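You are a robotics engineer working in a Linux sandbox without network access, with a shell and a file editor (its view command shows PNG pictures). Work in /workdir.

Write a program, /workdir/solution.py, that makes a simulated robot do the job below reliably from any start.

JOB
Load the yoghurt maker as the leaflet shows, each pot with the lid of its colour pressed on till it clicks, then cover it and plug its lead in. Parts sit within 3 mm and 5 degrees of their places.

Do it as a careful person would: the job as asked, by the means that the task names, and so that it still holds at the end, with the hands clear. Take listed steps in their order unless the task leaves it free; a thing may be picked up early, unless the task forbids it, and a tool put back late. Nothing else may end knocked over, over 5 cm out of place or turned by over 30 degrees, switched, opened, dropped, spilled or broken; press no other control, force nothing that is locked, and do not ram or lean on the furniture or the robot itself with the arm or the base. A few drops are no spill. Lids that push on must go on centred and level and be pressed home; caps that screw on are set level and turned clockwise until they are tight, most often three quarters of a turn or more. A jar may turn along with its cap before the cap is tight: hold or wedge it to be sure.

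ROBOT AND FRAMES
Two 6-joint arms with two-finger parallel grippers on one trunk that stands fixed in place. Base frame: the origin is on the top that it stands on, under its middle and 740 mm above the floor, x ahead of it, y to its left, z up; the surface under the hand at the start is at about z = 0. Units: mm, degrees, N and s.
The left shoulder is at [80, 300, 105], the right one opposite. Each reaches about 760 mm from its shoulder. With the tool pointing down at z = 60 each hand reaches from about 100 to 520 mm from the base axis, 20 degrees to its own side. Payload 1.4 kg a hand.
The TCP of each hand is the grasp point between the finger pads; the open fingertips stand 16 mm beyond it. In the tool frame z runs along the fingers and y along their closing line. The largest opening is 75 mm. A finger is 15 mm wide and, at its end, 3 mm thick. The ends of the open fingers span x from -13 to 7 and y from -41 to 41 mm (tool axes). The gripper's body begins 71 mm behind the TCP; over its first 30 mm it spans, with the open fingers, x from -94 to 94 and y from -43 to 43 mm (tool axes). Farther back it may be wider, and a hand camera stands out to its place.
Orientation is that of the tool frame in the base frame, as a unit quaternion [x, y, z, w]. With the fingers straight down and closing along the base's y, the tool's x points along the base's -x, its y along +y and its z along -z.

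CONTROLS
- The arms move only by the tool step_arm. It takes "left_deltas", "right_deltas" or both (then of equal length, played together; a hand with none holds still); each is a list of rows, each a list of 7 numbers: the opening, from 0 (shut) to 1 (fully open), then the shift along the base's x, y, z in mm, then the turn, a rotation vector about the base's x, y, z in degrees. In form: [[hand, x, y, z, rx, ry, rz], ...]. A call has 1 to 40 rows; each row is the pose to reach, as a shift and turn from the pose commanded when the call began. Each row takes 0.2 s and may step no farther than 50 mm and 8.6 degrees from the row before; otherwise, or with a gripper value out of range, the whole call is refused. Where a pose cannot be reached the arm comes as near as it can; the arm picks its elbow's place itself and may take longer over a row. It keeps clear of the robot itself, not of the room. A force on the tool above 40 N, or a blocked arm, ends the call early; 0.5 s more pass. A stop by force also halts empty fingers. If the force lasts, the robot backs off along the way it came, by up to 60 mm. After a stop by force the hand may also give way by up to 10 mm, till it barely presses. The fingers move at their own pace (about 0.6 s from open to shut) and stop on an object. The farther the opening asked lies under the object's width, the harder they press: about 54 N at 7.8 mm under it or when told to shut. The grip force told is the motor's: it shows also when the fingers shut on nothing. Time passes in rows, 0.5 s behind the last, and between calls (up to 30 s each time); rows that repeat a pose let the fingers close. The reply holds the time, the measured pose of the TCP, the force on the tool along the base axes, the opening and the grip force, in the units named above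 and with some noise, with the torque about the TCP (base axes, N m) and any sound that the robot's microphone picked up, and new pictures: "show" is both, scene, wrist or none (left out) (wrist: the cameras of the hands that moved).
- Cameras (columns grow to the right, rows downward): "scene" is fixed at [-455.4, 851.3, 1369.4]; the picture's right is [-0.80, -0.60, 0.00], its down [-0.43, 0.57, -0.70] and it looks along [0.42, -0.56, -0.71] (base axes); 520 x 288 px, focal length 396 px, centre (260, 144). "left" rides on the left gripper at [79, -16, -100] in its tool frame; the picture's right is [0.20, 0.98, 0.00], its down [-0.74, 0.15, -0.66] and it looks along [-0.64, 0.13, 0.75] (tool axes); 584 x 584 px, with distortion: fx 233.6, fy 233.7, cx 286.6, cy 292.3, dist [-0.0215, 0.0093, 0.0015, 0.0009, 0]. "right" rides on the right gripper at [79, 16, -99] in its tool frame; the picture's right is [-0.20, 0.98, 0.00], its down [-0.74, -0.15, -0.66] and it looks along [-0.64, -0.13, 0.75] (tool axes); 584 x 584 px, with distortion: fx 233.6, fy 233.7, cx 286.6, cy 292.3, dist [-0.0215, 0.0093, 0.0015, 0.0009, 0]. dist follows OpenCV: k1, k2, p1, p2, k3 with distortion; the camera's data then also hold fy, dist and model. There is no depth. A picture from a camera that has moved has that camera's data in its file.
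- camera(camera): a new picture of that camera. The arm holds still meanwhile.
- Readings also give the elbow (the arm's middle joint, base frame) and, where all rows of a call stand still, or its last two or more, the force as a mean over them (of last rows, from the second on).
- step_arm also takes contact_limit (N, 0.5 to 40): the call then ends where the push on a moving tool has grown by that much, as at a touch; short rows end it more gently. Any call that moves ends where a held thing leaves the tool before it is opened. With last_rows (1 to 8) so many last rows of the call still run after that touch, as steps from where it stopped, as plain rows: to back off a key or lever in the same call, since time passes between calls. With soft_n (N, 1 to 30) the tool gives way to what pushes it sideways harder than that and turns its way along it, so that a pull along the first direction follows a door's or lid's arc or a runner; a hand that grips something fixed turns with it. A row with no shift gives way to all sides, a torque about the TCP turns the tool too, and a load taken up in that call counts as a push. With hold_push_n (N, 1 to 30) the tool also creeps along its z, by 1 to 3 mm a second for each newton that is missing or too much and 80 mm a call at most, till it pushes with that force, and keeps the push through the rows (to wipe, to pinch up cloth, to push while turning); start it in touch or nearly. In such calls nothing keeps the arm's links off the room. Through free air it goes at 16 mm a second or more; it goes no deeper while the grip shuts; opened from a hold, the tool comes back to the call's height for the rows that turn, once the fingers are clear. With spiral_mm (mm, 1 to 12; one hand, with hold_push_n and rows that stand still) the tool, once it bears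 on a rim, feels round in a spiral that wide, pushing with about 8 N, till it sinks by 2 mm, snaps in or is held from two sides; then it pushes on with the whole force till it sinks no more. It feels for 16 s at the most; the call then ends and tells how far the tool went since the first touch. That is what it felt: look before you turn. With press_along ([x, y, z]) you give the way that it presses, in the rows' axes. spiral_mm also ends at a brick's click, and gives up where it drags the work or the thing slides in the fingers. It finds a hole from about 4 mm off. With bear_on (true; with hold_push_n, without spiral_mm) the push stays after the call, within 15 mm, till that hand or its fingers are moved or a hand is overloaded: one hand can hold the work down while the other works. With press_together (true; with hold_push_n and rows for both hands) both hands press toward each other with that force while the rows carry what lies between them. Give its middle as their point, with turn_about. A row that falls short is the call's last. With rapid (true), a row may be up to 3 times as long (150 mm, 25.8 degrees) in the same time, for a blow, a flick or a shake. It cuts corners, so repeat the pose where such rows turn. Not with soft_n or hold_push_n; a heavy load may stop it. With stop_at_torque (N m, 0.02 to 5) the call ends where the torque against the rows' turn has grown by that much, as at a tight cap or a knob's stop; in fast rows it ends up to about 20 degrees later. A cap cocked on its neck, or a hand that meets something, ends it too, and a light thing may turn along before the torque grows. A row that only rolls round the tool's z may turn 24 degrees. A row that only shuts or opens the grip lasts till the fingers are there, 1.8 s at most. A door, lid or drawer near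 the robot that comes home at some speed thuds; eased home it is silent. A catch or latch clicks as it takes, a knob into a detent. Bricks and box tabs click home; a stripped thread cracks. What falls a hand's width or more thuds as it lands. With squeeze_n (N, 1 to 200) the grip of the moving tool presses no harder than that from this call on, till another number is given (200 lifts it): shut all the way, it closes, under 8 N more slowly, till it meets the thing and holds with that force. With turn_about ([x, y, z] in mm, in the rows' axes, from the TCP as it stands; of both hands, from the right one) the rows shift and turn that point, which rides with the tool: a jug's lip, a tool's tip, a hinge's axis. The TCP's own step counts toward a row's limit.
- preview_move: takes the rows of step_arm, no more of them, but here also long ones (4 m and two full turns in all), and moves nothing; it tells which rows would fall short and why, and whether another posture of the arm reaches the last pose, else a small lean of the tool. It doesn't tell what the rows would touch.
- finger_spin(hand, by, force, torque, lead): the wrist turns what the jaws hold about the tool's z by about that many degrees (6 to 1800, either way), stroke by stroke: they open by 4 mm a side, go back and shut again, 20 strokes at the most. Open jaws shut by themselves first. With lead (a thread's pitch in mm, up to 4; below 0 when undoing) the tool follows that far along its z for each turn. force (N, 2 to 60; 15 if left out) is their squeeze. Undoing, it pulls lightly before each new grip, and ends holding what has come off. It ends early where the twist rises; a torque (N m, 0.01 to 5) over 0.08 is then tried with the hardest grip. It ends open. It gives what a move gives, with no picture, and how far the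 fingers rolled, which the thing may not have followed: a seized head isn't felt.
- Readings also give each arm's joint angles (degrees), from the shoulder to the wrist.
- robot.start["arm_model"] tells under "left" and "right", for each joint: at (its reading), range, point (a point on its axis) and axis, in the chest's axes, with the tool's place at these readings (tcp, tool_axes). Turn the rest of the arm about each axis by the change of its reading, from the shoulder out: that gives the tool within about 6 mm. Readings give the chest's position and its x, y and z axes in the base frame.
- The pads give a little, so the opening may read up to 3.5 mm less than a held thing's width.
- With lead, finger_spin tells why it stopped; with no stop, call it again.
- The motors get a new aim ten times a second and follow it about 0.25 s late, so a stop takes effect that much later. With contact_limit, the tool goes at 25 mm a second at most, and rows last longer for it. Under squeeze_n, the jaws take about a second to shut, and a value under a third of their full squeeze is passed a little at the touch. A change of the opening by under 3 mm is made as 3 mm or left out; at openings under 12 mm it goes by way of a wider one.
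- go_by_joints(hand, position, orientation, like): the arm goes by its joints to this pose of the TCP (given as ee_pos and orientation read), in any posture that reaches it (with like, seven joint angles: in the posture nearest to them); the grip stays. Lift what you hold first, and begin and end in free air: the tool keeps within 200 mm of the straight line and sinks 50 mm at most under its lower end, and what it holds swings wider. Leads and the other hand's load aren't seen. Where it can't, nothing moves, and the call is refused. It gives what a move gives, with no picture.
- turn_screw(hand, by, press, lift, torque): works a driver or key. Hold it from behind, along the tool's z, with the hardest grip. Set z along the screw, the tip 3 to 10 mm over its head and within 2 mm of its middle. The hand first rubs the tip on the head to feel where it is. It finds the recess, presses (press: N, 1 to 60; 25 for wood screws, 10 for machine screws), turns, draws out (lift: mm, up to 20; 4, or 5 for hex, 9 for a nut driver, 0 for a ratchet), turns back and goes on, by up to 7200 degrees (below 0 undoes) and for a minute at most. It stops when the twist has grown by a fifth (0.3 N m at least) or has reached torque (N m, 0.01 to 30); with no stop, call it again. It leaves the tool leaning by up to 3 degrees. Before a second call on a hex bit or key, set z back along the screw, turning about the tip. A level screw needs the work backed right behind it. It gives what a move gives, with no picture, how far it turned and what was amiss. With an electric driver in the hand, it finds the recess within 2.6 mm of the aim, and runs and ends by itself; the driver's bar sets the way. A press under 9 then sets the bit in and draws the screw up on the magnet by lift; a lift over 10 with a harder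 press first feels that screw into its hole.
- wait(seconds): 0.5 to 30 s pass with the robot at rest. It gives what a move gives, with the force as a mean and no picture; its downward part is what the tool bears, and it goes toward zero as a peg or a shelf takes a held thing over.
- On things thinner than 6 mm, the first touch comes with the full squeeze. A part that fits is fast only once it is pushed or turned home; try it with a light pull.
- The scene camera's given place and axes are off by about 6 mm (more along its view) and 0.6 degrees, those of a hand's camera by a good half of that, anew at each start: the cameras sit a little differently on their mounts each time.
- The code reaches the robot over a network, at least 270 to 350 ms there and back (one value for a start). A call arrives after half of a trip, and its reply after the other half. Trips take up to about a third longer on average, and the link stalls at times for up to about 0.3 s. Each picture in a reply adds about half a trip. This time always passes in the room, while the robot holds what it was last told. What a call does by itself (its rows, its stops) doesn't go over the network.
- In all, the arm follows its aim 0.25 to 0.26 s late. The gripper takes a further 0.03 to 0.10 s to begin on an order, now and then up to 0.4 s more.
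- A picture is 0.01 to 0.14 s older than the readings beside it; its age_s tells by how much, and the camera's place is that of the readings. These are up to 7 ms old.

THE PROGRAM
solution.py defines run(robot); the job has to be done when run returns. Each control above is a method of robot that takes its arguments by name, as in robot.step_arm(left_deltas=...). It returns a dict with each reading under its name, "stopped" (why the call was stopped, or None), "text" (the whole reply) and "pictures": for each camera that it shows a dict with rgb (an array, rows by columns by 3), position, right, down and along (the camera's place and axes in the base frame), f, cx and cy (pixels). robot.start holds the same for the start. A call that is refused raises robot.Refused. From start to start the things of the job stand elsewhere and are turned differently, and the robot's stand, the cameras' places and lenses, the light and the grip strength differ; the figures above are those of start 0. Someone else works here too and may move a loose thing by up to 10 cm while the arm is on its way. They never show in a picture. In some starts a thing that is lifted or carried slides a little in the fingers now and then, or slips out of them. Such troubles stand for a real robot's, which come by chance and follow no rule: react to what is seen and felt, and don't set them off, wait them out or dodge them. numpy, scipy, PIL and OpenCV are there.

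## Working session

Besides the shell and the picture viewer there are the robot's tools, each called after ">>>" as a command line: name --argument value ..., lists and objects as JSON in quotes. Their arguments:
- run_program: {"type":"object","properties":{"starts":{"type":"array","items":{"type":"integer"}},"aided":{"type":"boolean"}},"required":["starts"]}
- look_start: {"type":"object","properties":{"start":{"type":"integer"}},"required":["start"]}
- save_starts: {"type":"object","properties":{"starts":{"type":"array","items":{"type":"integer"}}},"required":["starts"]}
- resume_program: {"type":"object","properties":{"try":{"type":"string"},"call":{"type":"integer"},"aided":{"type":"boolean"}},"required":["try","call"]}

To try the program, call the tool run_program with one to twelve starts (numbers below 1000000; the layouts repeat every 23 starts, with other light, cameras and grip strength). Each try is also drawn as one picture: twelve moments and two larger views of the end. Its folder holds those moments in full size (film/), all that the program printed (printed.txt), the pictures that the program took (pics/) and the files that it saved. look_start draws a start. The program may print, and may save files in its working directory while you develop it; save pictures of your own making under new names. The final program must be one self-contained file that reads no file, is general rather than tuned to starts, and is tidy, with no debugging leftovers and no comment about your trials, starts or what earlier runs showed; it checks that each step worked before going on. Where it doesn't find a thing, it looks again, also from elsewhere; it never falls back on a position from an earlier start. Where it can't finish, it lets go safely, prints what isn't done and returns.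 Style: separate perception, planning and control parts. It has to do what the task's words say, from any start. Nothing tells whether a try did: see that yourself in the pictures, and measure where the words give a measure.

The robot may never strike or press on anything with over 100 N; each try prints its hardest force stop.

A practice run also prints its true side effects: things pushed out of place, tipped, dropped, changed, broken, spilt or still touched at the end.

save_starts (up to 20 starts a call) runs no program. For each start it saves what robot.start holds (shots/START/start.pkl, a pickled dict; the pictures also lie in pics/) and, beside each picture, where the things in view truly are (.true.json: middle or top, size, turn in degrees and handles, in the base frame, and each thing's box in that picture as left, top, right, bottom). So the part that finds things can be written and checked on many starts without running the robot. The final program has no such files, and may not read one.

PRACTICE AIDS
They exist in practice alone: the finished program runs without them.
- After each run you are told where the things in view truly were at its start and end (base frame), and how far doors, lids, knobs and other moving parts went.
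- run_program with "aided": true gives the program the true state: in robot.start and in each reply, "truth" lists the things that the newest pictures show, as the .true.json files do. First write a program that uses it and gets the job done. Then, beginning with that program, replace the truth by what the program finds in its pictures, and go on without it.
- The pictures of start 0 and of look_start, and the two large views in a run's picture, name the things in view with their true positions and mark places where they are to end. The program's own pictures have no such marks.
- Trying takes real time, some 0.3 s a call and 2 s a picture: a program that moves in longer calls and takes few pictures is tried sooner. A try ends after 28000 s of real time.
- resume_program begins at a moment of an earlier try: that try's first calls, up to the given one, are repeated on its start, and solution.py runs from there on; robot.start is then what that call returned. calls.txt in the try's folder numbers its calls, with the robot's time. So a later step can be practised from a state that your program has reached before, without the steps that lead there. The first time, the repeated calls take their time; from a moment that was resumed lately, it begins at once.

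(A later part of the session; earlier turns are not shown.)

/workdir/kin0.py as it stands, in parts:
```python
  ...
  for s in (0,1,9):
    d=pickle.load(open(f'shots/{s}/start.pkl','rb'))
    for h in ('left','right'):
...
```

View /workdir/tmp/a.png

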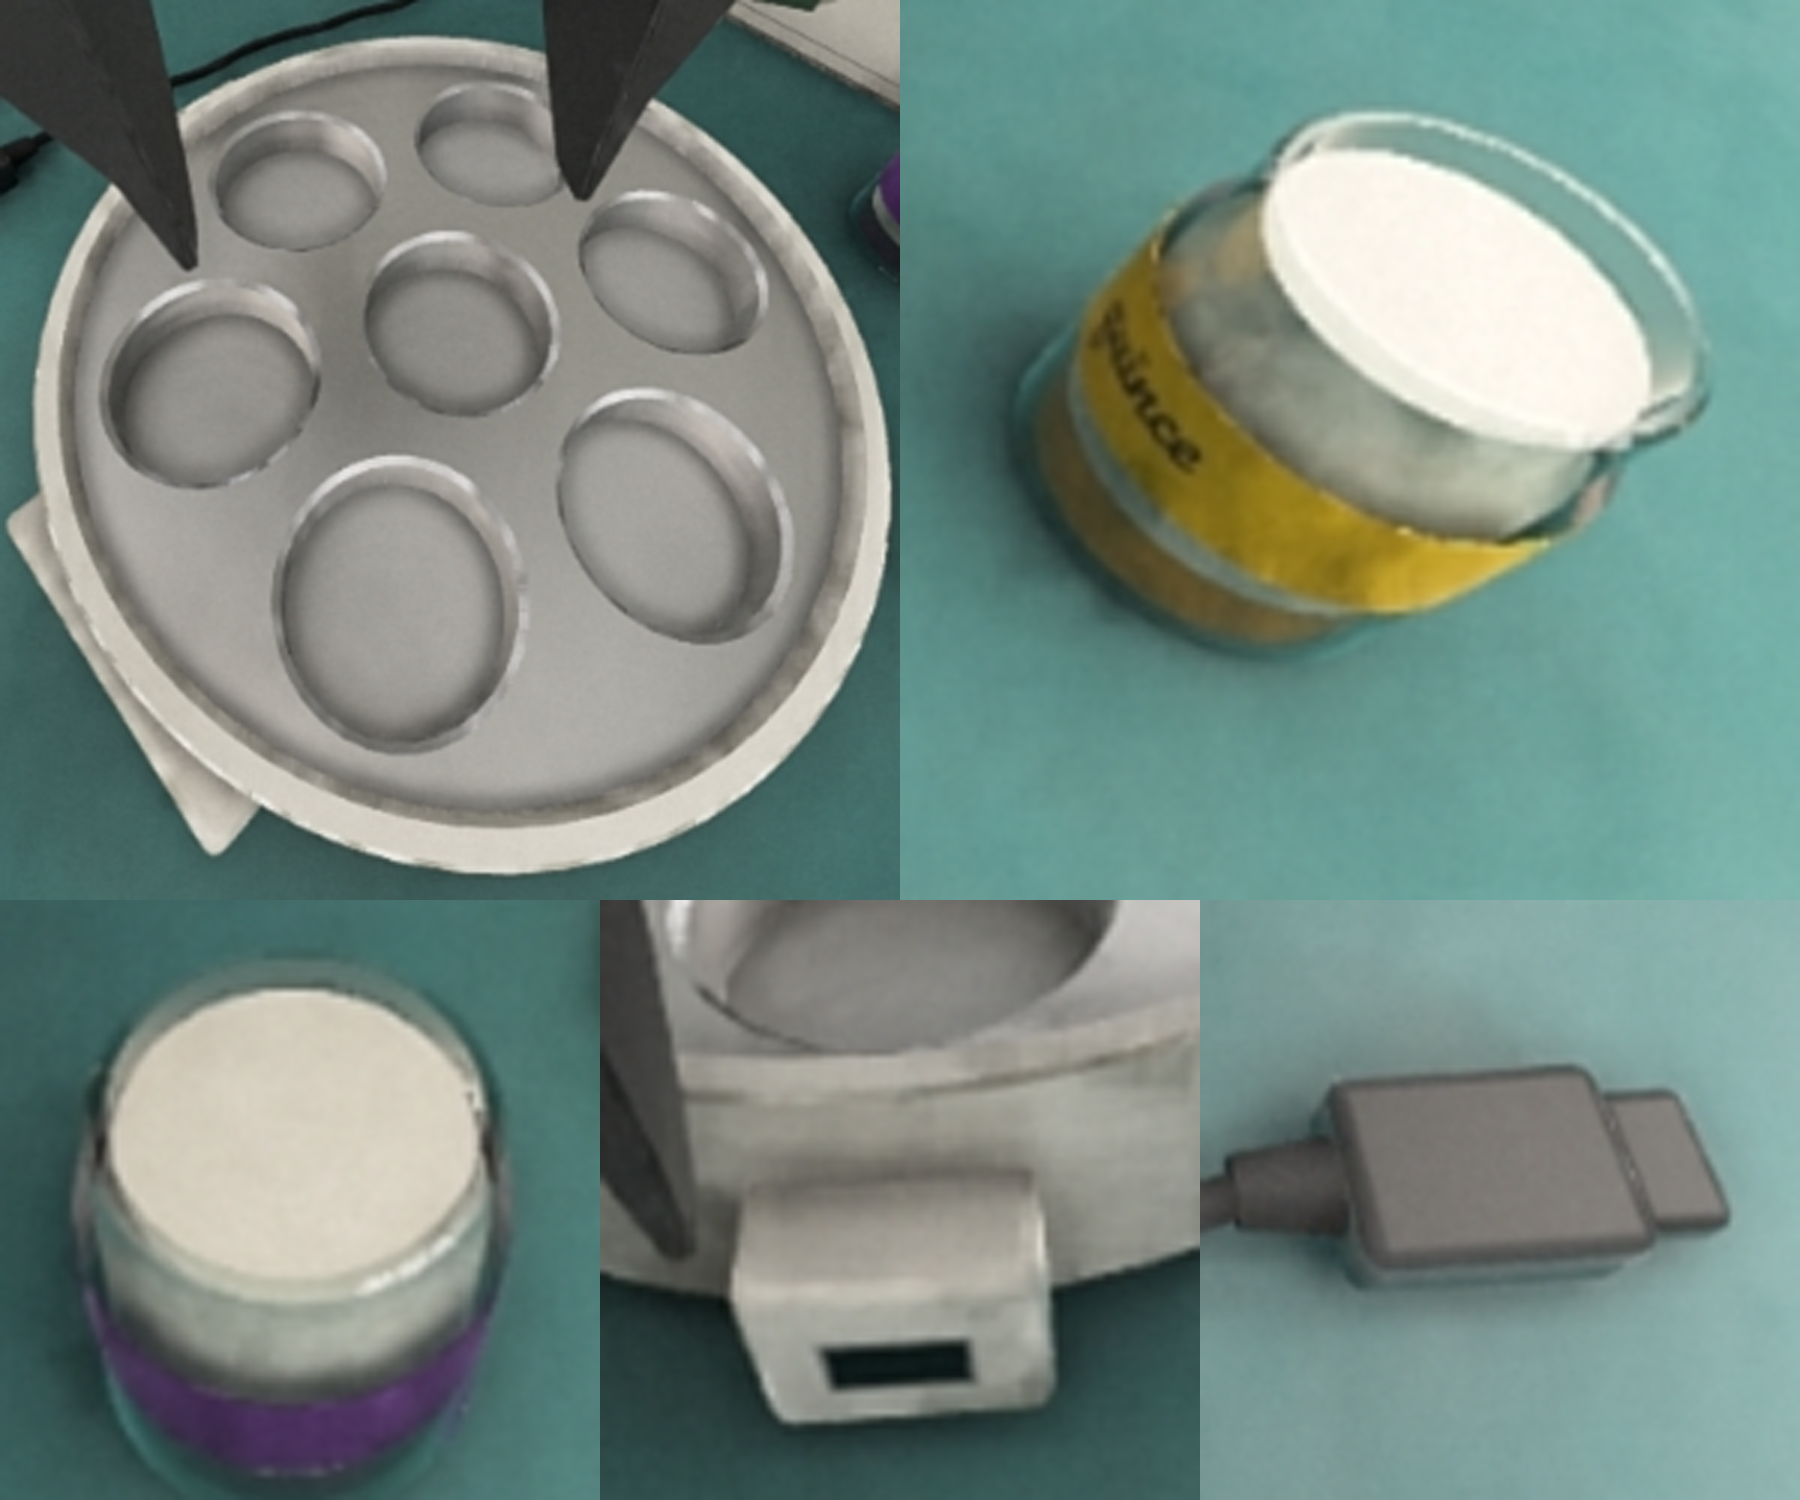

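```bash
cd /workdir; cat > dev0.py <<'E'
import numpy as np,cv2,pickle,glob,json
from scipy.spatial.transform import Rotation as Rot
from scipy.optimize import least_squares
from scipy import ndimage as ndi
np.set_printoptions(precision=2,suppress=True,linewidth=200)
class Cam:
    def __init__(s,pic):
        s.rgb=pic['rgb']; s.p=np.array(pic['position'],float)
        s.R=Rot.from_matrix(np.array([pic['right'],pic['down'],pic['along']]).T).as_matrix()
        s.f=np.array([pic['f'],pic.get('fy',pic['f'])]); s.c=np.array([pic['cx'],pic['cy']]); s.d=np.array(pic.get('dist',np.zeros(5)),float)
    def moved(s,x):
        c=Cam.__new__(Cam); c.__dict__=dict(s.__dict__); c.p=s.p+x[:3]; c.R=Rot.from_rotvec(np.radians(x[3:6])).as_matrix()@s.R; return c
    def proj(s,X):
        Y=(np.asarray(X,float)-s.p)@s.R; z=np.maximum(Y[...,2],1e-3); x=Y[...,0]/z;y=Y[...,1]/z; r=np.minimum(x*x+y*y,5); k1,k2,p1,p2,k3=s.d
        k=1+r*(k1+r*(k2+r*k3))
        return np.stack([x*k+2*p1*x*y+p2*(r+2*x*x),y*k+p1*(r+2*y*y)+2*p2*x*y],-1)*s.f+s.c
    def rays(s,px):
        px=np.asarray(px,float); u=(px-s.c)/s.f; x,y=u[...,0].copy(),u[...,1].copy(); k1,k2,p1,p2,k3=s.d
        for _ in range(6):
            r=x*x+y*y;k=1+r*(k1+r*(k2+r*k3))
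            x,y=(u[...,0]-2*p1*x*y-p2*(r+2*x*x))/k,(u[...,1]-p1*(r+2*y*y)-2*p2*x*y)/k
        return np.stack([x,y,np.ones_like(x)],-1)@s.R.T
    def plane(s,px,z):
        d=s.rays(px); return s.p+d*((z-s.p[2])/d[...,2])[...,None]
def circ(c,r,z,n=60):
    a=np.arange(n)*2*np.pi/n; return np.stack([c[0]+r*np.cos(a),c[1]+r*np.sin(a),z+0*a],-1)
def draw(im,px,col,s=1):
    for p in px:
        if abs(p).max()<2000: cv2.circle(im,(int((p[0]+.5)*s*16-8),int((p[1]+.5)*s*16-8)),12,col,-1,cv2.LINE_AA,4)
def truth(s):
    T={}
    for f in glob.glob(f'shots/{s}/pics/*.true.json'):
        for t in json.load(open(f))['things']: T[(t['name'],tuple(t['centre']))]=t
    return list(T.values())
def tile(ims,cols,out='tmp/a.png'):
    ims=list(ims)
    while len(ims)%cols: ims.append(ims[0]*0)
    cv2.imwrite(out,np.vstack([np.hstack(ims[i:i+cols]) for i in range(0,len(ims),cols)]))
E
cat > tmp/t.py <<'E'
from dev0 import *
L=pickle.load(open('runs/005_start1/log.pkl','rb')); T=truth(1)
ims=[]
for i in (2,10,13,16,20,25):
    h=L[i]['rows'][0]; c=Cam(L[i]['pictures'][h]); im=c.rgb[:,:,::-1].copy()
    for t in T:
        if 'size' not in t: continue
        for z in (0,t['foot_top_z'][1]): draw(im,c.proj(circ(t['centre'],min(t['size'][:2])/2,z)),(0,0,255))
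    ims.append(im[::-1,::-1])
tile(ims,3)
E
PYTHONPATH=. python3 tmp/t.py
```

```text
Traceback (most recent call last):
  File "/workdir/tmp/t.py", line 1, in <module>
    from dev0 import *
  File "/workdir/dev0.py", line 1, in <module>
    import numpy as np,cv2,pickle,glob,json
ModuleNotFoundError: No module named 'cv2'
```

View /workdir/tmp/a.png

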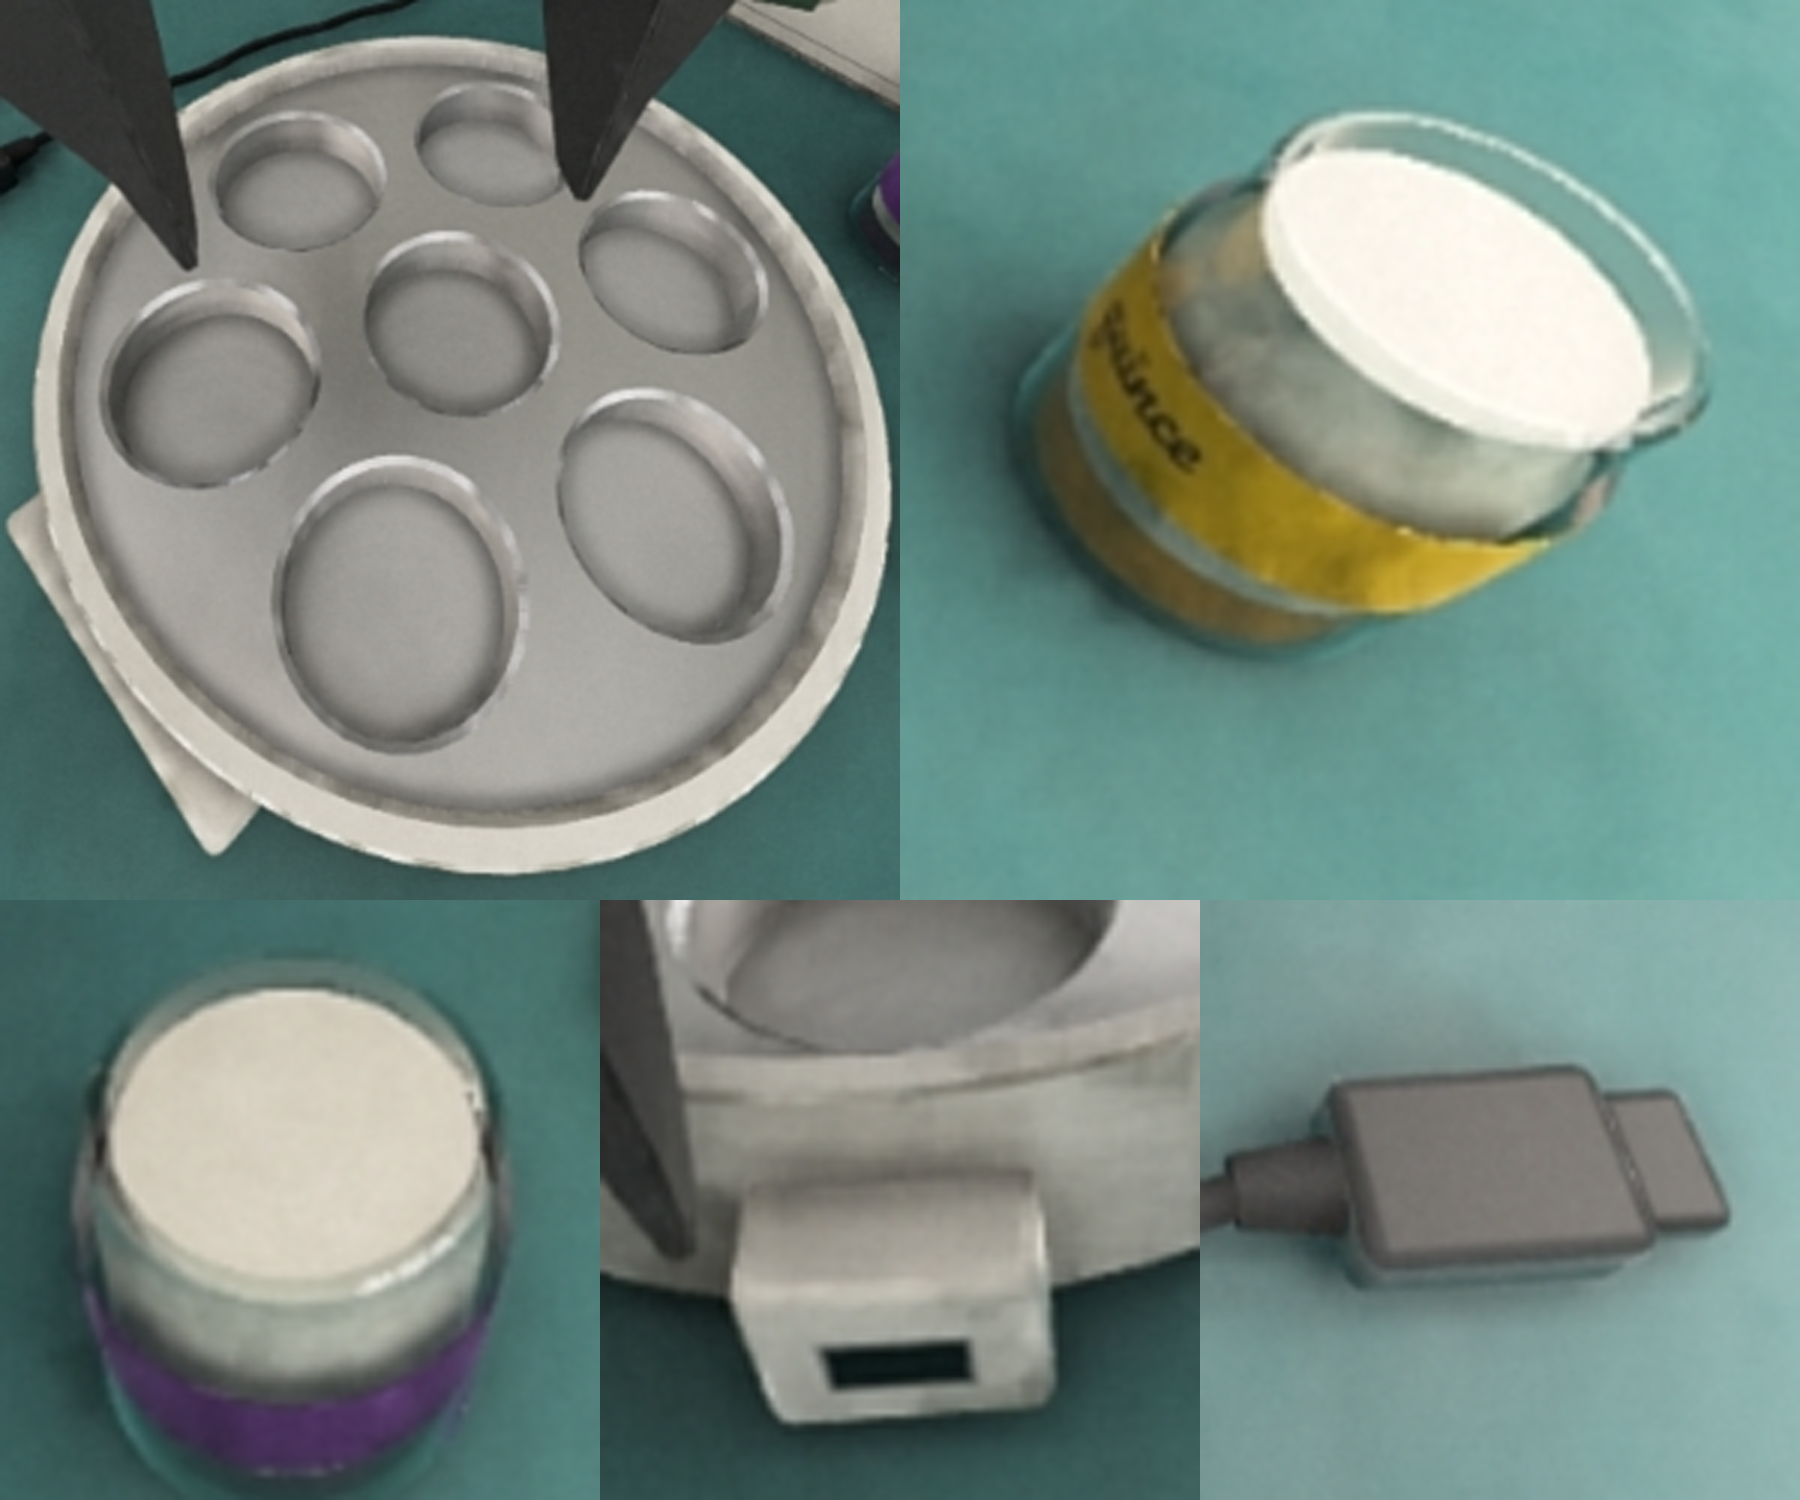

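```bash
cd /workdir; cat > py <<'E'
#!/bin/bash
rm -f /workdir/tmp/a.png
OMP_NUM_THREADS=1 OPENBLAS_NUM_THREADS=1 PYTHONPATH=/workdir:$PYTHONPATH exec python3 "$@"
E
chmod +x py; ./py tmp/t.py
```

```text
(no output)
```

View /workdir/tmp/a.png

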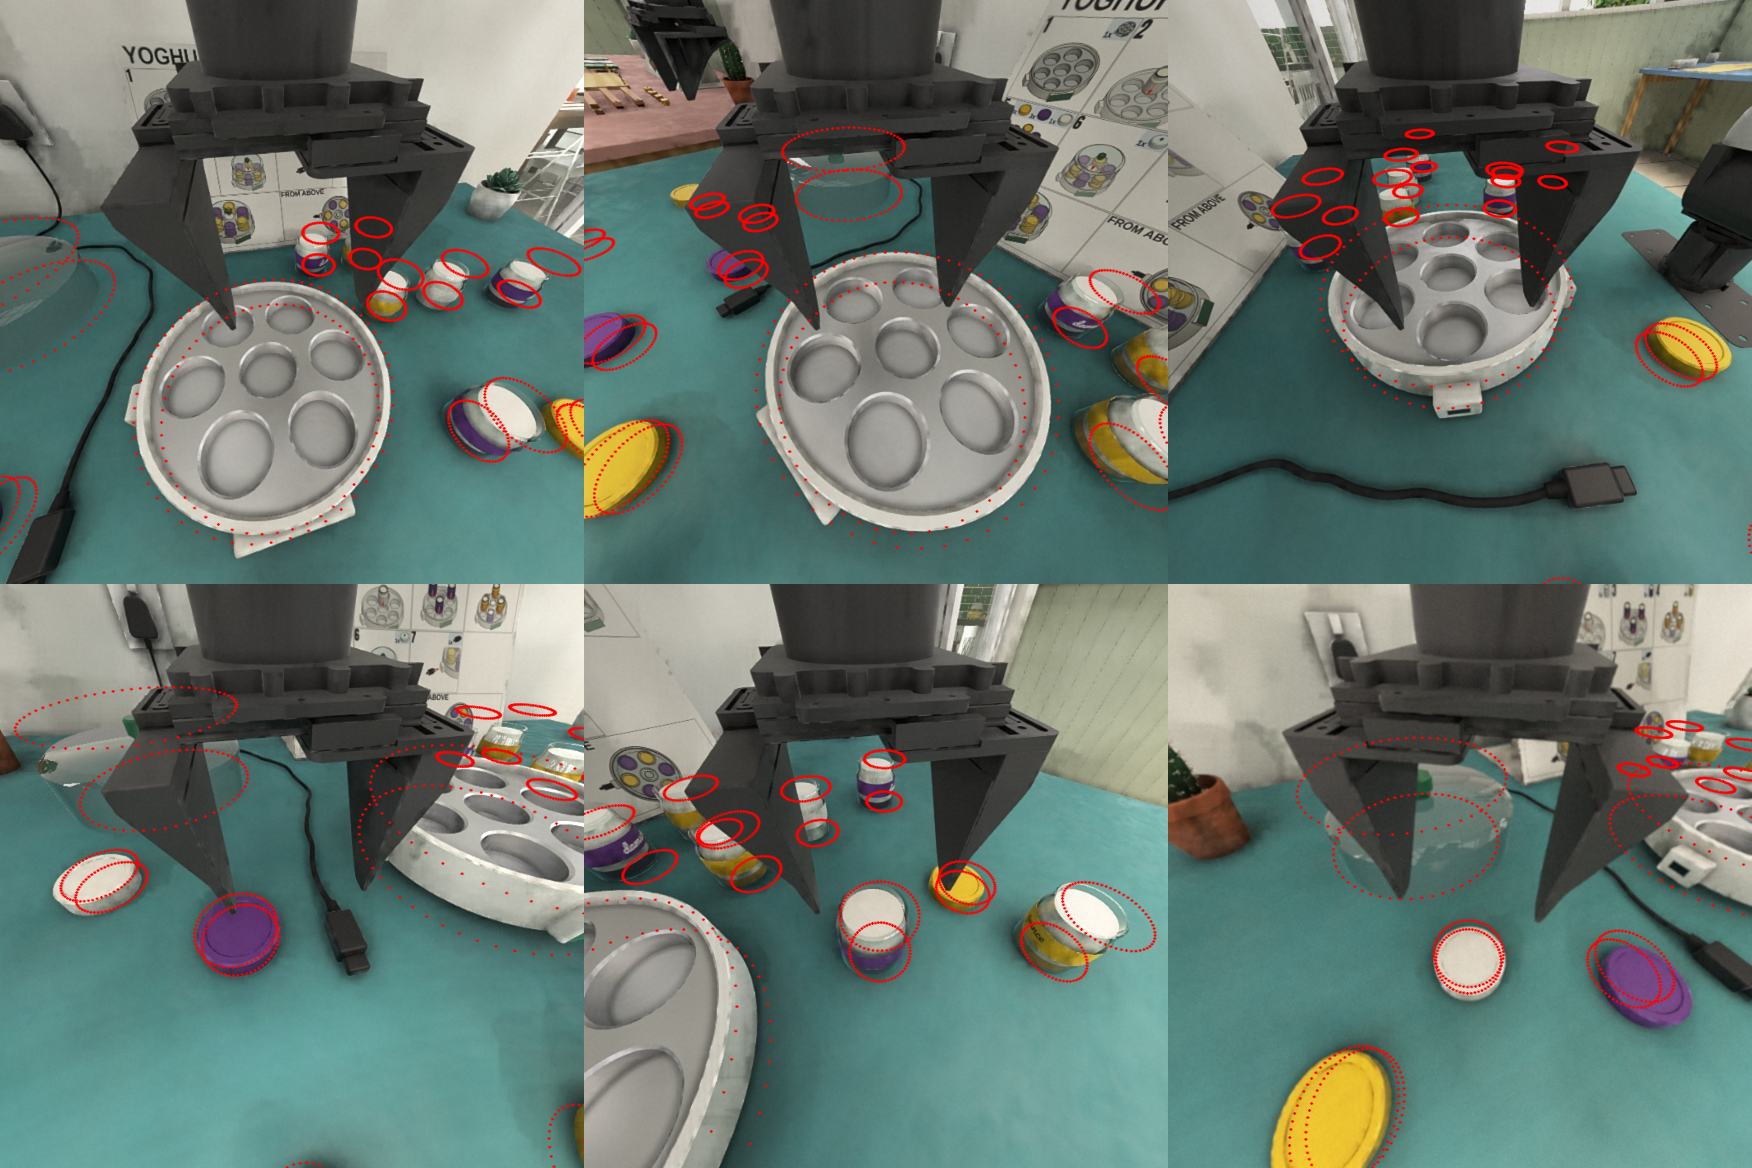

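```bash
cd /workdir; cat > tmp/t.py <<'E'
from dev0 import *
ims=[]
for s in range(40):
    d=pickle.load(open(f'shots/{s}/start.pkl','rb'))
    h='left' if s%23 in (7,12,13,21,22) else 'right'
    im=cv2.resize(d['pictures'][h]['rgb'][::-1,::-1,::-1],(210,210),interpolation=cv2.INTER_AREA)
    cv2.putText(im,str(s),(5,20),0,0.6,(0,0,255),2); ims.append(im)
tile(ims,8)
print({(tuple(p['dist']),p['f'],p['cx'],p['cy']) for s in range(40) for k,p in pickle.load(open(f'shots/{s}/start.pkl','rb'))['pictures'].items() if k!='scene'})
E
./py tmp/t.py
```

```text
{((np.float64(-0.0215), np.float64(0.0093), np.float64(0.0015), np.float64(0.0009), np.float64(0.0)), 233.6, 286.6, 292.3)}
```

View /workdir/tmp/a.png

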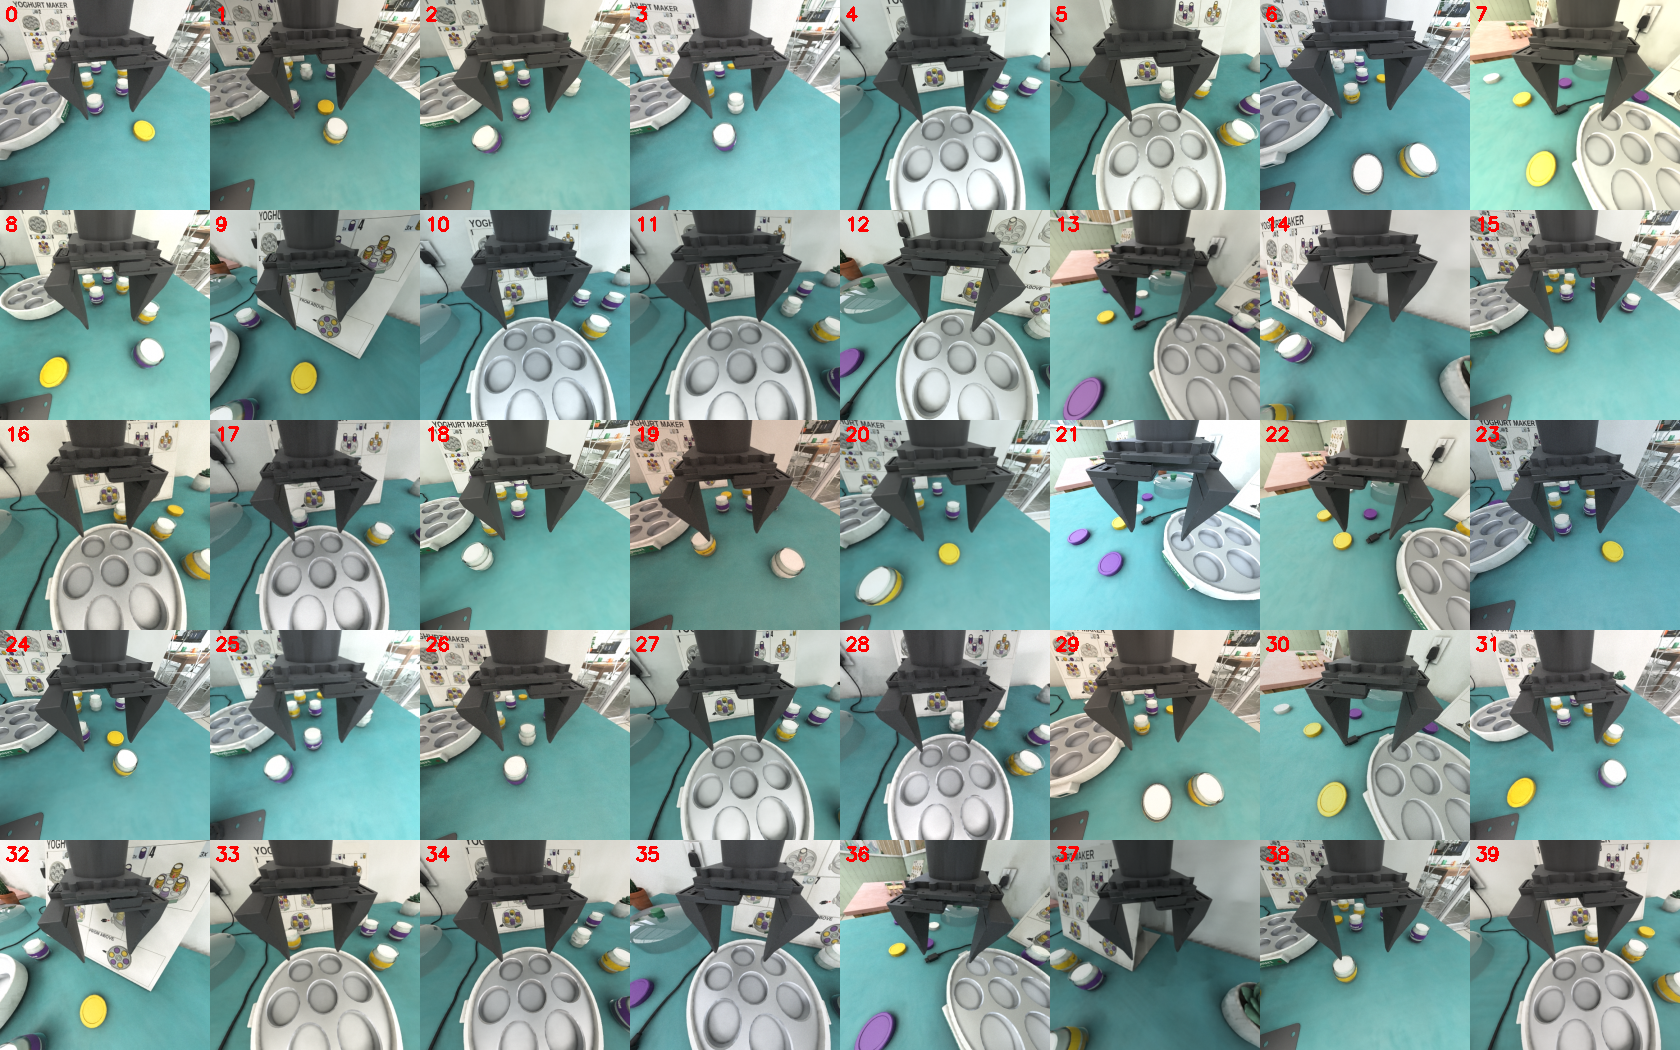

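```bash
cd /workdir; cat > tmp/t.py <<'E'
from dev0 import *
# gripper mask: pixels dark in every picture
L=pickle.load(open('runs/005_start1/log.pkl','rb')); T=truth(1)
M={}
for h in ('left','right'):
    A=np.array([o['pictures'][h]['rgb'] for o in L if h in o['pictures']]).astype(float)
    M[h]=cv2.dilate((np.percentile(A.mean(3),90,axis=0)<85).astype(np.uint8),np.ones((7,7),np.uint8))>0
pickle.dump(M,open('tmp/gm.pkl','wb'))
# top-down rectified views of the maker at the deck height
ims=[]
for i,z in ((10,46),(13,46)):
    c=Cam(L[i]['pictures']['right'])
    g=np.arange(-150,150,1/3); X=np.stack([352-g[:,None]+0*g,-292-g[None]+0*g[:,None],z+0*g[:,None]+0*g],-1)
    px=c.proj(X).astype(np.float32); im=cv2.remap(c.rgb[:,:,::-1],px[...,0],px[...,1],cv2.INTER_CUBIC)
    for k in range(0,900,150): cv2.line(im,(k,0),(k,900),(0,0,255));cv2.line(im,(0,k),(900,k),(0,0,255))
    ims.append(im)
tile(ims,2)
E
./py tmp/t.py
```

```text
(no output)
```

View /workdir/tmp/a.png

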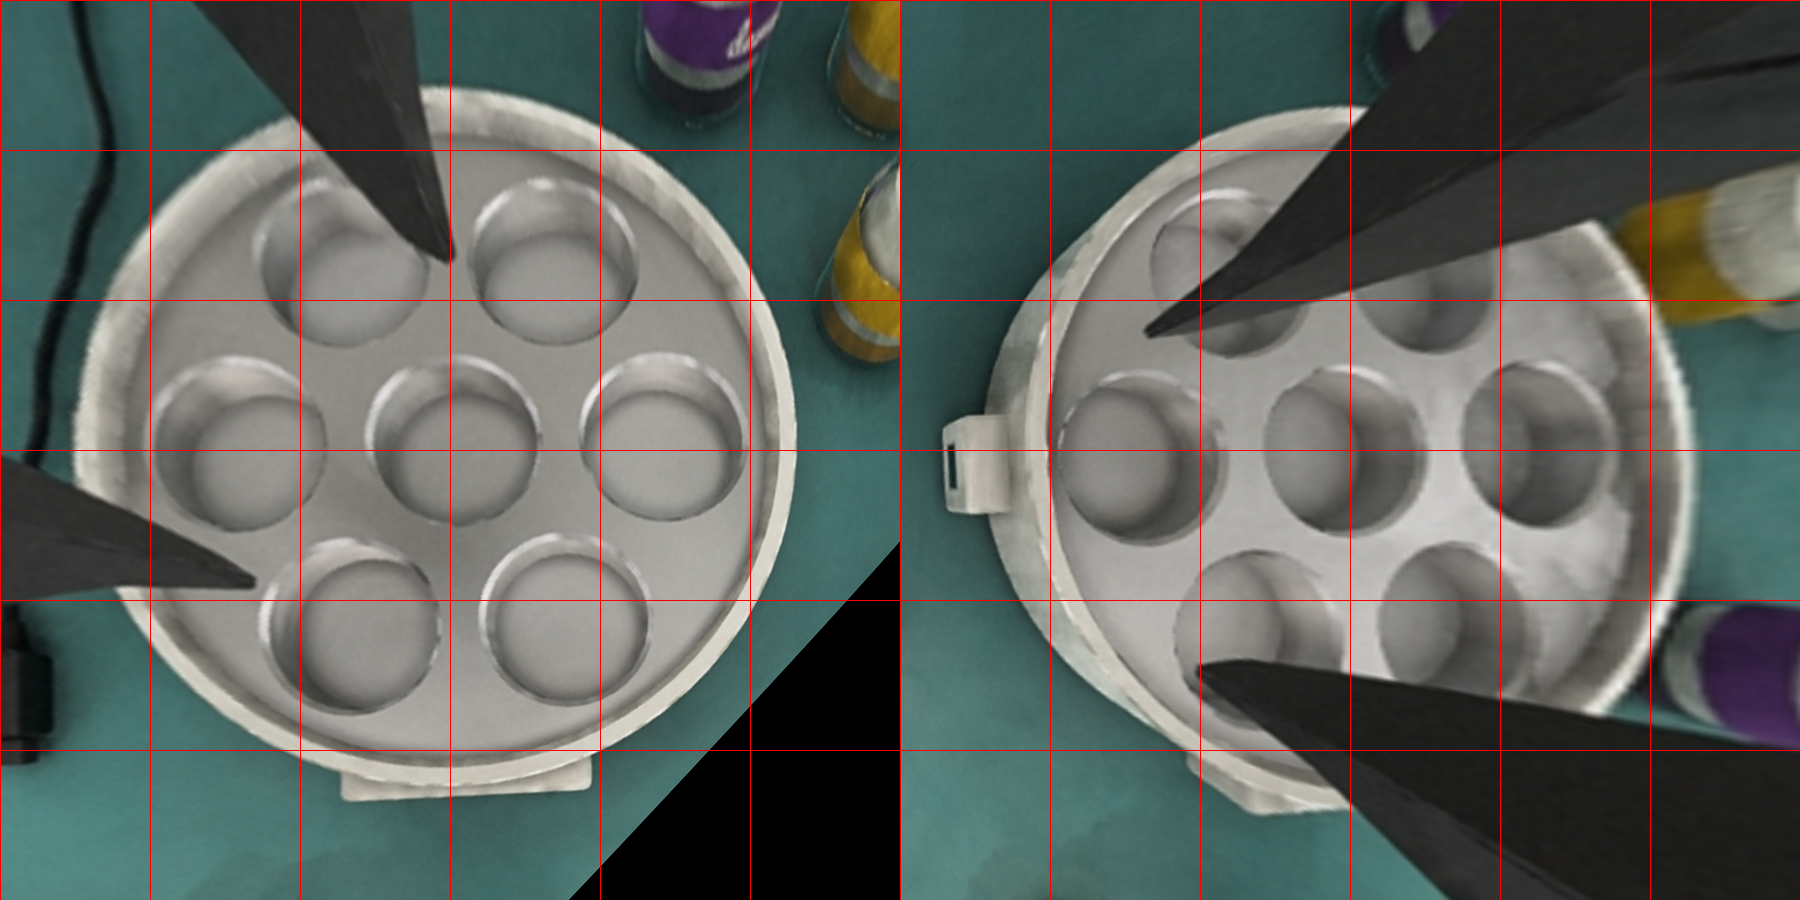

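```bash
cd /workdir; cat > ba0.py <<'E'
from dev0 import *
def samp(img,px):
    p=px.astype(np.float32); return cv2.remap(img,p[...,0],p[...,1],cv2.INTER_CUBIC,borderMode=cv2.BORDER_REPLICATE)
def search(img,px,n,w,pol=0):
    t=np.arange(-w-1,w+1.01,.25); P=samp(img,px[:,None]+n[:,None]*t[None,:,None])
    g=(P[:,8:]-P[:,:-8]); g=np.linalg.norm(g,axis=2) if g.ndim==3 else (g*pol if pol else abs(g)); t=t[4:-4]
    k=np.argmax(g*np.exp(-.5*(t/(w*.9))**2),1); 
    for _ in range(3):
        k=np.clip(k,1,len(t)-2); i=np.arange(len(k)); k=k+(g[i,k+1]>g[i,k])-1*(g[i,k-1]>g[i,k])
    ok=(k>0)&(k<len(t)-1); k=np.clip(k,1,len(t)-2); a,b,c=g[i,k-1],g[i,k],g[i,k+1]
    o=t[k]+.25*np.clip(.5*(a-c)/np.minimum(a-2*b+c,-1e-6),-1,1)
    return o,b*ok
def cyl_sil(cam,c,r,z0,z1,n=48):
    a=np.arange(n)*2*np.pi/n; u=np.stack([np.cos(a),np.sin(a)],1); f=((cam.p[:2]-c[:2]-r*u)*u).sum(1)
    return a,np.where(f>0,z0,z1),abs(f)>8
E
cat > tmp/t.py <<'E'
from ba0 import *
L=pickle.load(open('runs/005_start1/log.pkl','rb')); T=truth(1); GM=pickle.load(open('tmp/gm.pkl','rb'))
lids=[t['centre'] for t in T if 'lid' in t['name']]; pots=[t['centre'] for t in T if 'yoghurt pot' in t['name']]
V=[(h,Cam(o['pictures'][h]),o) for o in L for h in o['pictures'] if h!='scene' and o[h+'_ee_pos'][2]<200]
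# shape: mx,my,myaw,R,zR,pitch,rw,zw,lidr,lidtopr,lidz,discr,discz
S=np.array([356.5,-301.5,90,114,52,74,30.5,40,28,27.6,16,22,57.])
def curves(S,cam):
    out=[]
    def add(kind,c,r,z,a): 
        u=np.stack([np.cos(a),np.sin(a),0*a],1); out.append((kind,np.array([c[0],c[1],0])+r*u+np.outer(z+0*a,[0,0,1]),np.stack([-u[:,1],u[:,0],0*a],1),u))
    a=np.arange(48)*np.pi/24
    for c in lids: add('lt',c,S[9],S[10],a); add('lb',c,S[8],0.5,a)
    for c in pots: add('pd',c,S[11],S[12],a)
    add('rim',S[:2],S[3],S[4],np.arange(160)*np.pi/80)
    for k in range(7):
        b=np.radians(S[2]+60*k); add('w',S[:2]+(k<6)*S[5]*np.array([np.cos(b),np.sin(b)]),S[6],S[7],a)
    return np.concatenate([[o[0]]*len(o[1]) for o in out]),*[np.concatenate([o[k] for o in out]) for k in (1,2,3)]
def assoc(h,cam,S,w,kinds):
    K,X,Tn,U=curves(S,cam); px=cam.proj(X); t=cam.proj(X+Tn*.1)-px; n=np.stack([t[:,1],-t[:,0]],1); n/=np.linalg.norm(n,axis=1)[:,None]+1e-9
    n*=np.sign(((cam.proj(X+U*.1)-px)*n).sum(1))[:,None]
    f=((cam.p-X)*U).sum(1); ok=(px>4).all(1)&(px<579).all(1)&(((X-cam.p)@cam.R[:,2])>30)&(np.linalg.norm(X-cam.p,axis=1)<450)
    ok&=~GM[h][np.clip(px[:,1],0,583).astype(int),np.clip(px[:,0],0,583).astype(int)]
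    ok&=np.where((K=='lt')|(K=='rim'),f<-10,np.where(K=='lb',f>10,np.where(K=='pd',f<0,True)))&np.isin(K,kinds)
    i=np.nonzero(ok)[0]
    if len(i)<5: return i,px[i],n[i]
    im=cam.rgb.astype(np.float32); teal=(im[...,1]+im[...,2]-2*im[...,0])/(im.sum(2)+30)
    o,s=search(im,px[i],n[i],w)
    if w>3:
        chrom=im/(im.sum(2,keepdims=True)+30)*600
        o,s=search(chrom,px[i],n[i],w)
    out=samp(teal,(px[i]+n[i]*(o+4)[:,None])[None])[0]>.12; ins=samp(teal,(px[i]+n[i]*(o-3)[:,None])[None])[0]<.1
    k=(s>8)&(out|(K[i]=='w'))&ins
    return i[k],(px[i]+n[i]*o[:,None])[k],n[i][k]
Xs=np.zeros((len(V),6))
def camof(j,x):
    h,c,o=V[j]; tcp=np.array(o[h+'_ee_pos']); r=Rot.from_rotvec(np.radians(x[3:])).as_matrix()
    return c.moved(np.r_[x[:3]+(r-np.eye(3))@(c.p-tcp),x[3:]])
def res(j,x,S,A,X=None):
    c=camof(j,x); X=curves(S,c)[1] if X is None else X; return ((c.proj(X[A[0]])-A[1])*A[2]).sum(1)
for j in range(len(V)):
    for w in (20,16,12,8,5,3):
        A=assoc(V[j][0],camof(j,Xs[j]),S,w,['lt','lb','rim']+(['pd'] if w<9 else [])+(['w'] if w<6 else [])); X=curves(S,None)[1]
        Xs[j]=least_squares(lambda x:np.r_[res(j,x,S,A,X),x[:3]/3,x[3:]/2],Xs[j],loss='cauchy',f_scale=w/4).x
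for w in (4,3,3,2,2):
    As=[assoc(V[j][0],camof(j,Xs[j]),S,w,['lt','lb','rim','pd','w']) for j in range(len(V))]
    def F(v):
        S=v[:13]; x=v[13:].reshape(-1,6); X=curves(S,None)[1]
        return np.concatenate([np.r_[res(j,x[j],S,As[j],X),x[j,:3]/5,x[j,3:]/3] for j in range(len(V))])
    sp=np.zeros((sum(len(a[0])+6 for a in As),13+Xs.size),bool); sp[:,:13]=1; k=0
    for j,a in enumerate(As): sp[k:k+len(a[0])+6,13+6*j:19+6*j]=1; k+=len(a[0])+6
    r=least_squares(F,np.r_[S,Xs.ravel()],loss='cauchy',f_scale=.7,jac_sparsity=sp,max_nfev=15,x_scale='jac'); S=r.x[:13]; Xs=r.x[13:].reshape(-1,6); print(S,np.median(abs(r.fun)))
for j,(h,c,o) in enumerate(V):
    R=Rot.from_quat(o[h+'_orientation']).as_matrix()
    print(j,h,len(As[j][0]),'%.2f'%np.median(abs(res(j,Xs[j],S,As[j]))),Xs[j],'tool',R.T@Xs[j,:3],R.T@Xs[j,3:],np.delete(o[h+'_joint angles'],2).round())
pickle.dump((S,Xs,[(V[j][0],camof(j,Xs[j]),V[j][2]) for j in range(len(V))]),open('tmp/ba.pkl','wb'))
E
time ./py tmp/t.py
```

```text
[ 356.34 -301.48   90.14  114.41   52.27   73.29   29.39   40.55   27.72   27.65   15.42   23.04   57.08] 0.48102305512580695
[ 356.25 -301.52   90.09  114.56   51.4    72.85   29.03   41.18   27.55   27.38   14.92   22.37   57.  ] 0.4975880137841937
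[ 356.11 -301.51   89.96  114.71   51.22   72.32   28.59   41.45   27.54   27.35   14.84   22.14   57.12] 0.470292872571595
[ 355.98 -301.49   89.89  114.72   51.36   72.15   28.39   41.32   27.56   27.34   14.77   22.03   57.19] 0.3766079529579942
[ 355.87 -301.47   89.86  114.73   51.51   71.98   28.24   41.26   27.55   27.34   14.71   22.     57.2 ] 0.3526288304737547
0 right 269 0.42 [-7.62 -1.91 -5.73 -1.76  0.83 -1.82] tool [ 7.54 -2.01  5.8 ] [1.75 0.8  1.85] [-59.   1. 102.  77.  90. -58.]
1 left 19 0.30 [12.83 -0.15 -0.29 -0.35 -1.33  0.04] tool [-12.83  -0.23   0.37] [ 0.36 -1.33 -0.03] [ 0. 25. 73. 82. 90.  1.]
2 right 103 0.14 [-6.4   0.49 -2.58 -1.69  1.63 -1.66] tool [ 5.14 -4.07  2.21] [2.48 0.01 1.46] [-65.   2.  97.  77.  89. -21.]
3 right 505 0.25 [-0.03 -0.12 -2.99 -3.02 -1.35 -2.04] tool [ 0.07 -0.16  2.99] [ 3.04 -1.4   1.98] [-4. 10. 83. 86. 89. -3.]
4 right 387 0.40 [-0.55 -0.32 -2.98 -2.13 -1.6  -2.14] tool [ 1.04 -0.36  2.84] [ 2.49 -1.59  1.73] [ 1. 17. 74. 79. 89.  0.]
5 right 391 0.35 [-1.21 -0.61 -2.65 -2.54 -1.98 -1.54] tool [ 1.2  -0.61  2.66] [ 2.53 -1.99  1.55] [ 1. 25. 73. 82. 90.  2.]
6 right 502 0.44 [-1.39 -3.74  0.1  -2.7  -0.99 -2.13] tool [ 3.92 -0.74 -0.07] [2.22 1.78 2.17] [  9.   5.  98.  77.  90. -49.]
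7 right 463 0.27 [ 2.18 -1.45 -4.25 -3.05 -1.52 -1.45] tool [-2.38  1.16  4.23] [ 0.31 -3.37  1.5 ] [-5.  6. 98. 77. 90. 53.]
8 right 456 0.38 [ 5.26 -6.03 -2.88 -2.82 -1.2  -2.2 ] tool [-4.99  6.26  2.86] [-1.66 -2.55  2.23] [ -1.  -2. 106.  77.  90. 100.]
9 right 340 0.44 [ 6.95 -2.28 -3.93 -3.02 -1.46 -2.85] tool [-3.26  6.54  3.94] [-1.01 -3.21  2.84] [ 11.   4. 103.  72.  90.  93.]
10 right 286 0.53 [ 6.21  0.77 -4.83 -3.58 -1.52 -2.06] tool [-0.47  6.21  4.87] [-0.79 -3.82  2.04] [ 17.   5. 112.  63.  90.  96.]
11 right 346 0.33 [ 0.23  4.36 -3.74 -1.92 -3.25 -2.29] tool [-0.13  4.34  3.78] [ 1.85 -3.31  2.26] [36. 12. 99. 68. 90. 37.]
12 right 294 0.51 [-0.11  3.74 -3.32 -1.79 -2.42 -1.91] tool [0.02 3.75 3.3 ] [ 1.81 -2.39  1.94] [38. 17. 99. 64. 90. 37.]
13 right 131 0.38 [-2.97  6.45 -1.06 -2.56 -2.16 -2.82] tool [0.7  7.07 1.07] [ 3.14 -1.21  2.8 ] [44. 26. 90. 64. 90. 25.]
14 right 482 0.26 [-0.07 -0.76 -2.85 -2.79 -1.87 -2.44] tool [ 0.33 -0.73  2.84] [ 3.01 -1.84  2.2 ] [-0.  6. 88. 81. 91. -0.]
15 right 258 0.32 [-2.62 -0.98 -3.51 -2.94  0.75 -2.19] tool [ 1.4  -2.44  3.49] [ 2.75 -1.31  2.18] [-42.  11.  87.  82.  90.  -3.]
16 right 177 0.26 [-2.75  0.92 -3.15 -2.55  1.09 -1.98] tool [ 2.64 -1.07  3.19] [ 2.62 -0.8   2.03] [-43.  11.  98.  72.  90.  -3.]
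17 right 93 0.37 [-0.64  1.61 -2.94 -2.7   0.07 -2.01] tool [1.23 1.27 2.92] [ 2.6  -0.89  1.94] [-25.  44.  50.  85.  90.  -4.]
18 right 252 0.27 [-2.   -0.28 -3.84 -2.84  0.78 -2.09] tool [ 1.32 -1.49  3.86] [ 2.66 -1.21  2.12] [-42.  12.  86.  83.  90.  -3.]
19 left 125 0.20 [ 2.2  -0.93 -4.88 -0.07 -2.62  3.44] tool [-2.35  0.32  4.89] [-1.26 -2.33 -3.42] [29. 14. 83. 83. 90. -1.]
20 left 89 0.23 [ 2.08 -0.47 -2.13  0.92 -1.58  3.94] tool [-2.05  0.63  2.12] [-1.56 -0.92 -3.95] [ 29.  14. 103.  63.  90.  -1.]
21 left 195 0.36 [ 4.27 -2.72 -4.75  0.3  -1.61  4.  ] tool [-4.95  0.62  4.83] [-1.32 -1.04 -3.98] [38. 37. 62. 81. 90. -1.]
22 left 33 0.17 [ 1.   -1.85  0.48 -1.78 -3.11  0.96] tool [-1.86 -1.09 -0.04] [-0.26 -3.57 -0.97] [27. 37. 50. 80. 90. -3.]
23 left 0 nan [0. 0. 0. 0. 0. 0.] tool [0. 0. 0.] [0. 0. 0.] [28. 44. 42. 60. 89. -2.]
24 left 369 0.48 [ 1.45 -9.17 -5.26 -0.84  0.87  2.39] tool [-3.01 -3.18  9.74] [-0.7  -0.33 -2.56] [62. 44. 44. 51. 90.  1.]
25 left 127 0.21 [ 2.29 -0.74 -4.99 -0.31 -3.15  3.59] tool [-2.4   0.46  4.97] [-1.24 -2.9  -3.6 ] [29. 14. 84. 82. 90. -0.]
numpy/_core/fromnumeric.py:3860: RuntimeWarning: Mean of empty slice.
  return _methods._mean(a, axis=axis, dtype=dtype,
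numpy/_core/_methods.py:144: RuntimeWarning: invalid value encountered in scalar divide
  ret = ret.dtype.type(ret / rcount)

real	0m13.098s
user	0m12.019s
sys	0m1.032s
```

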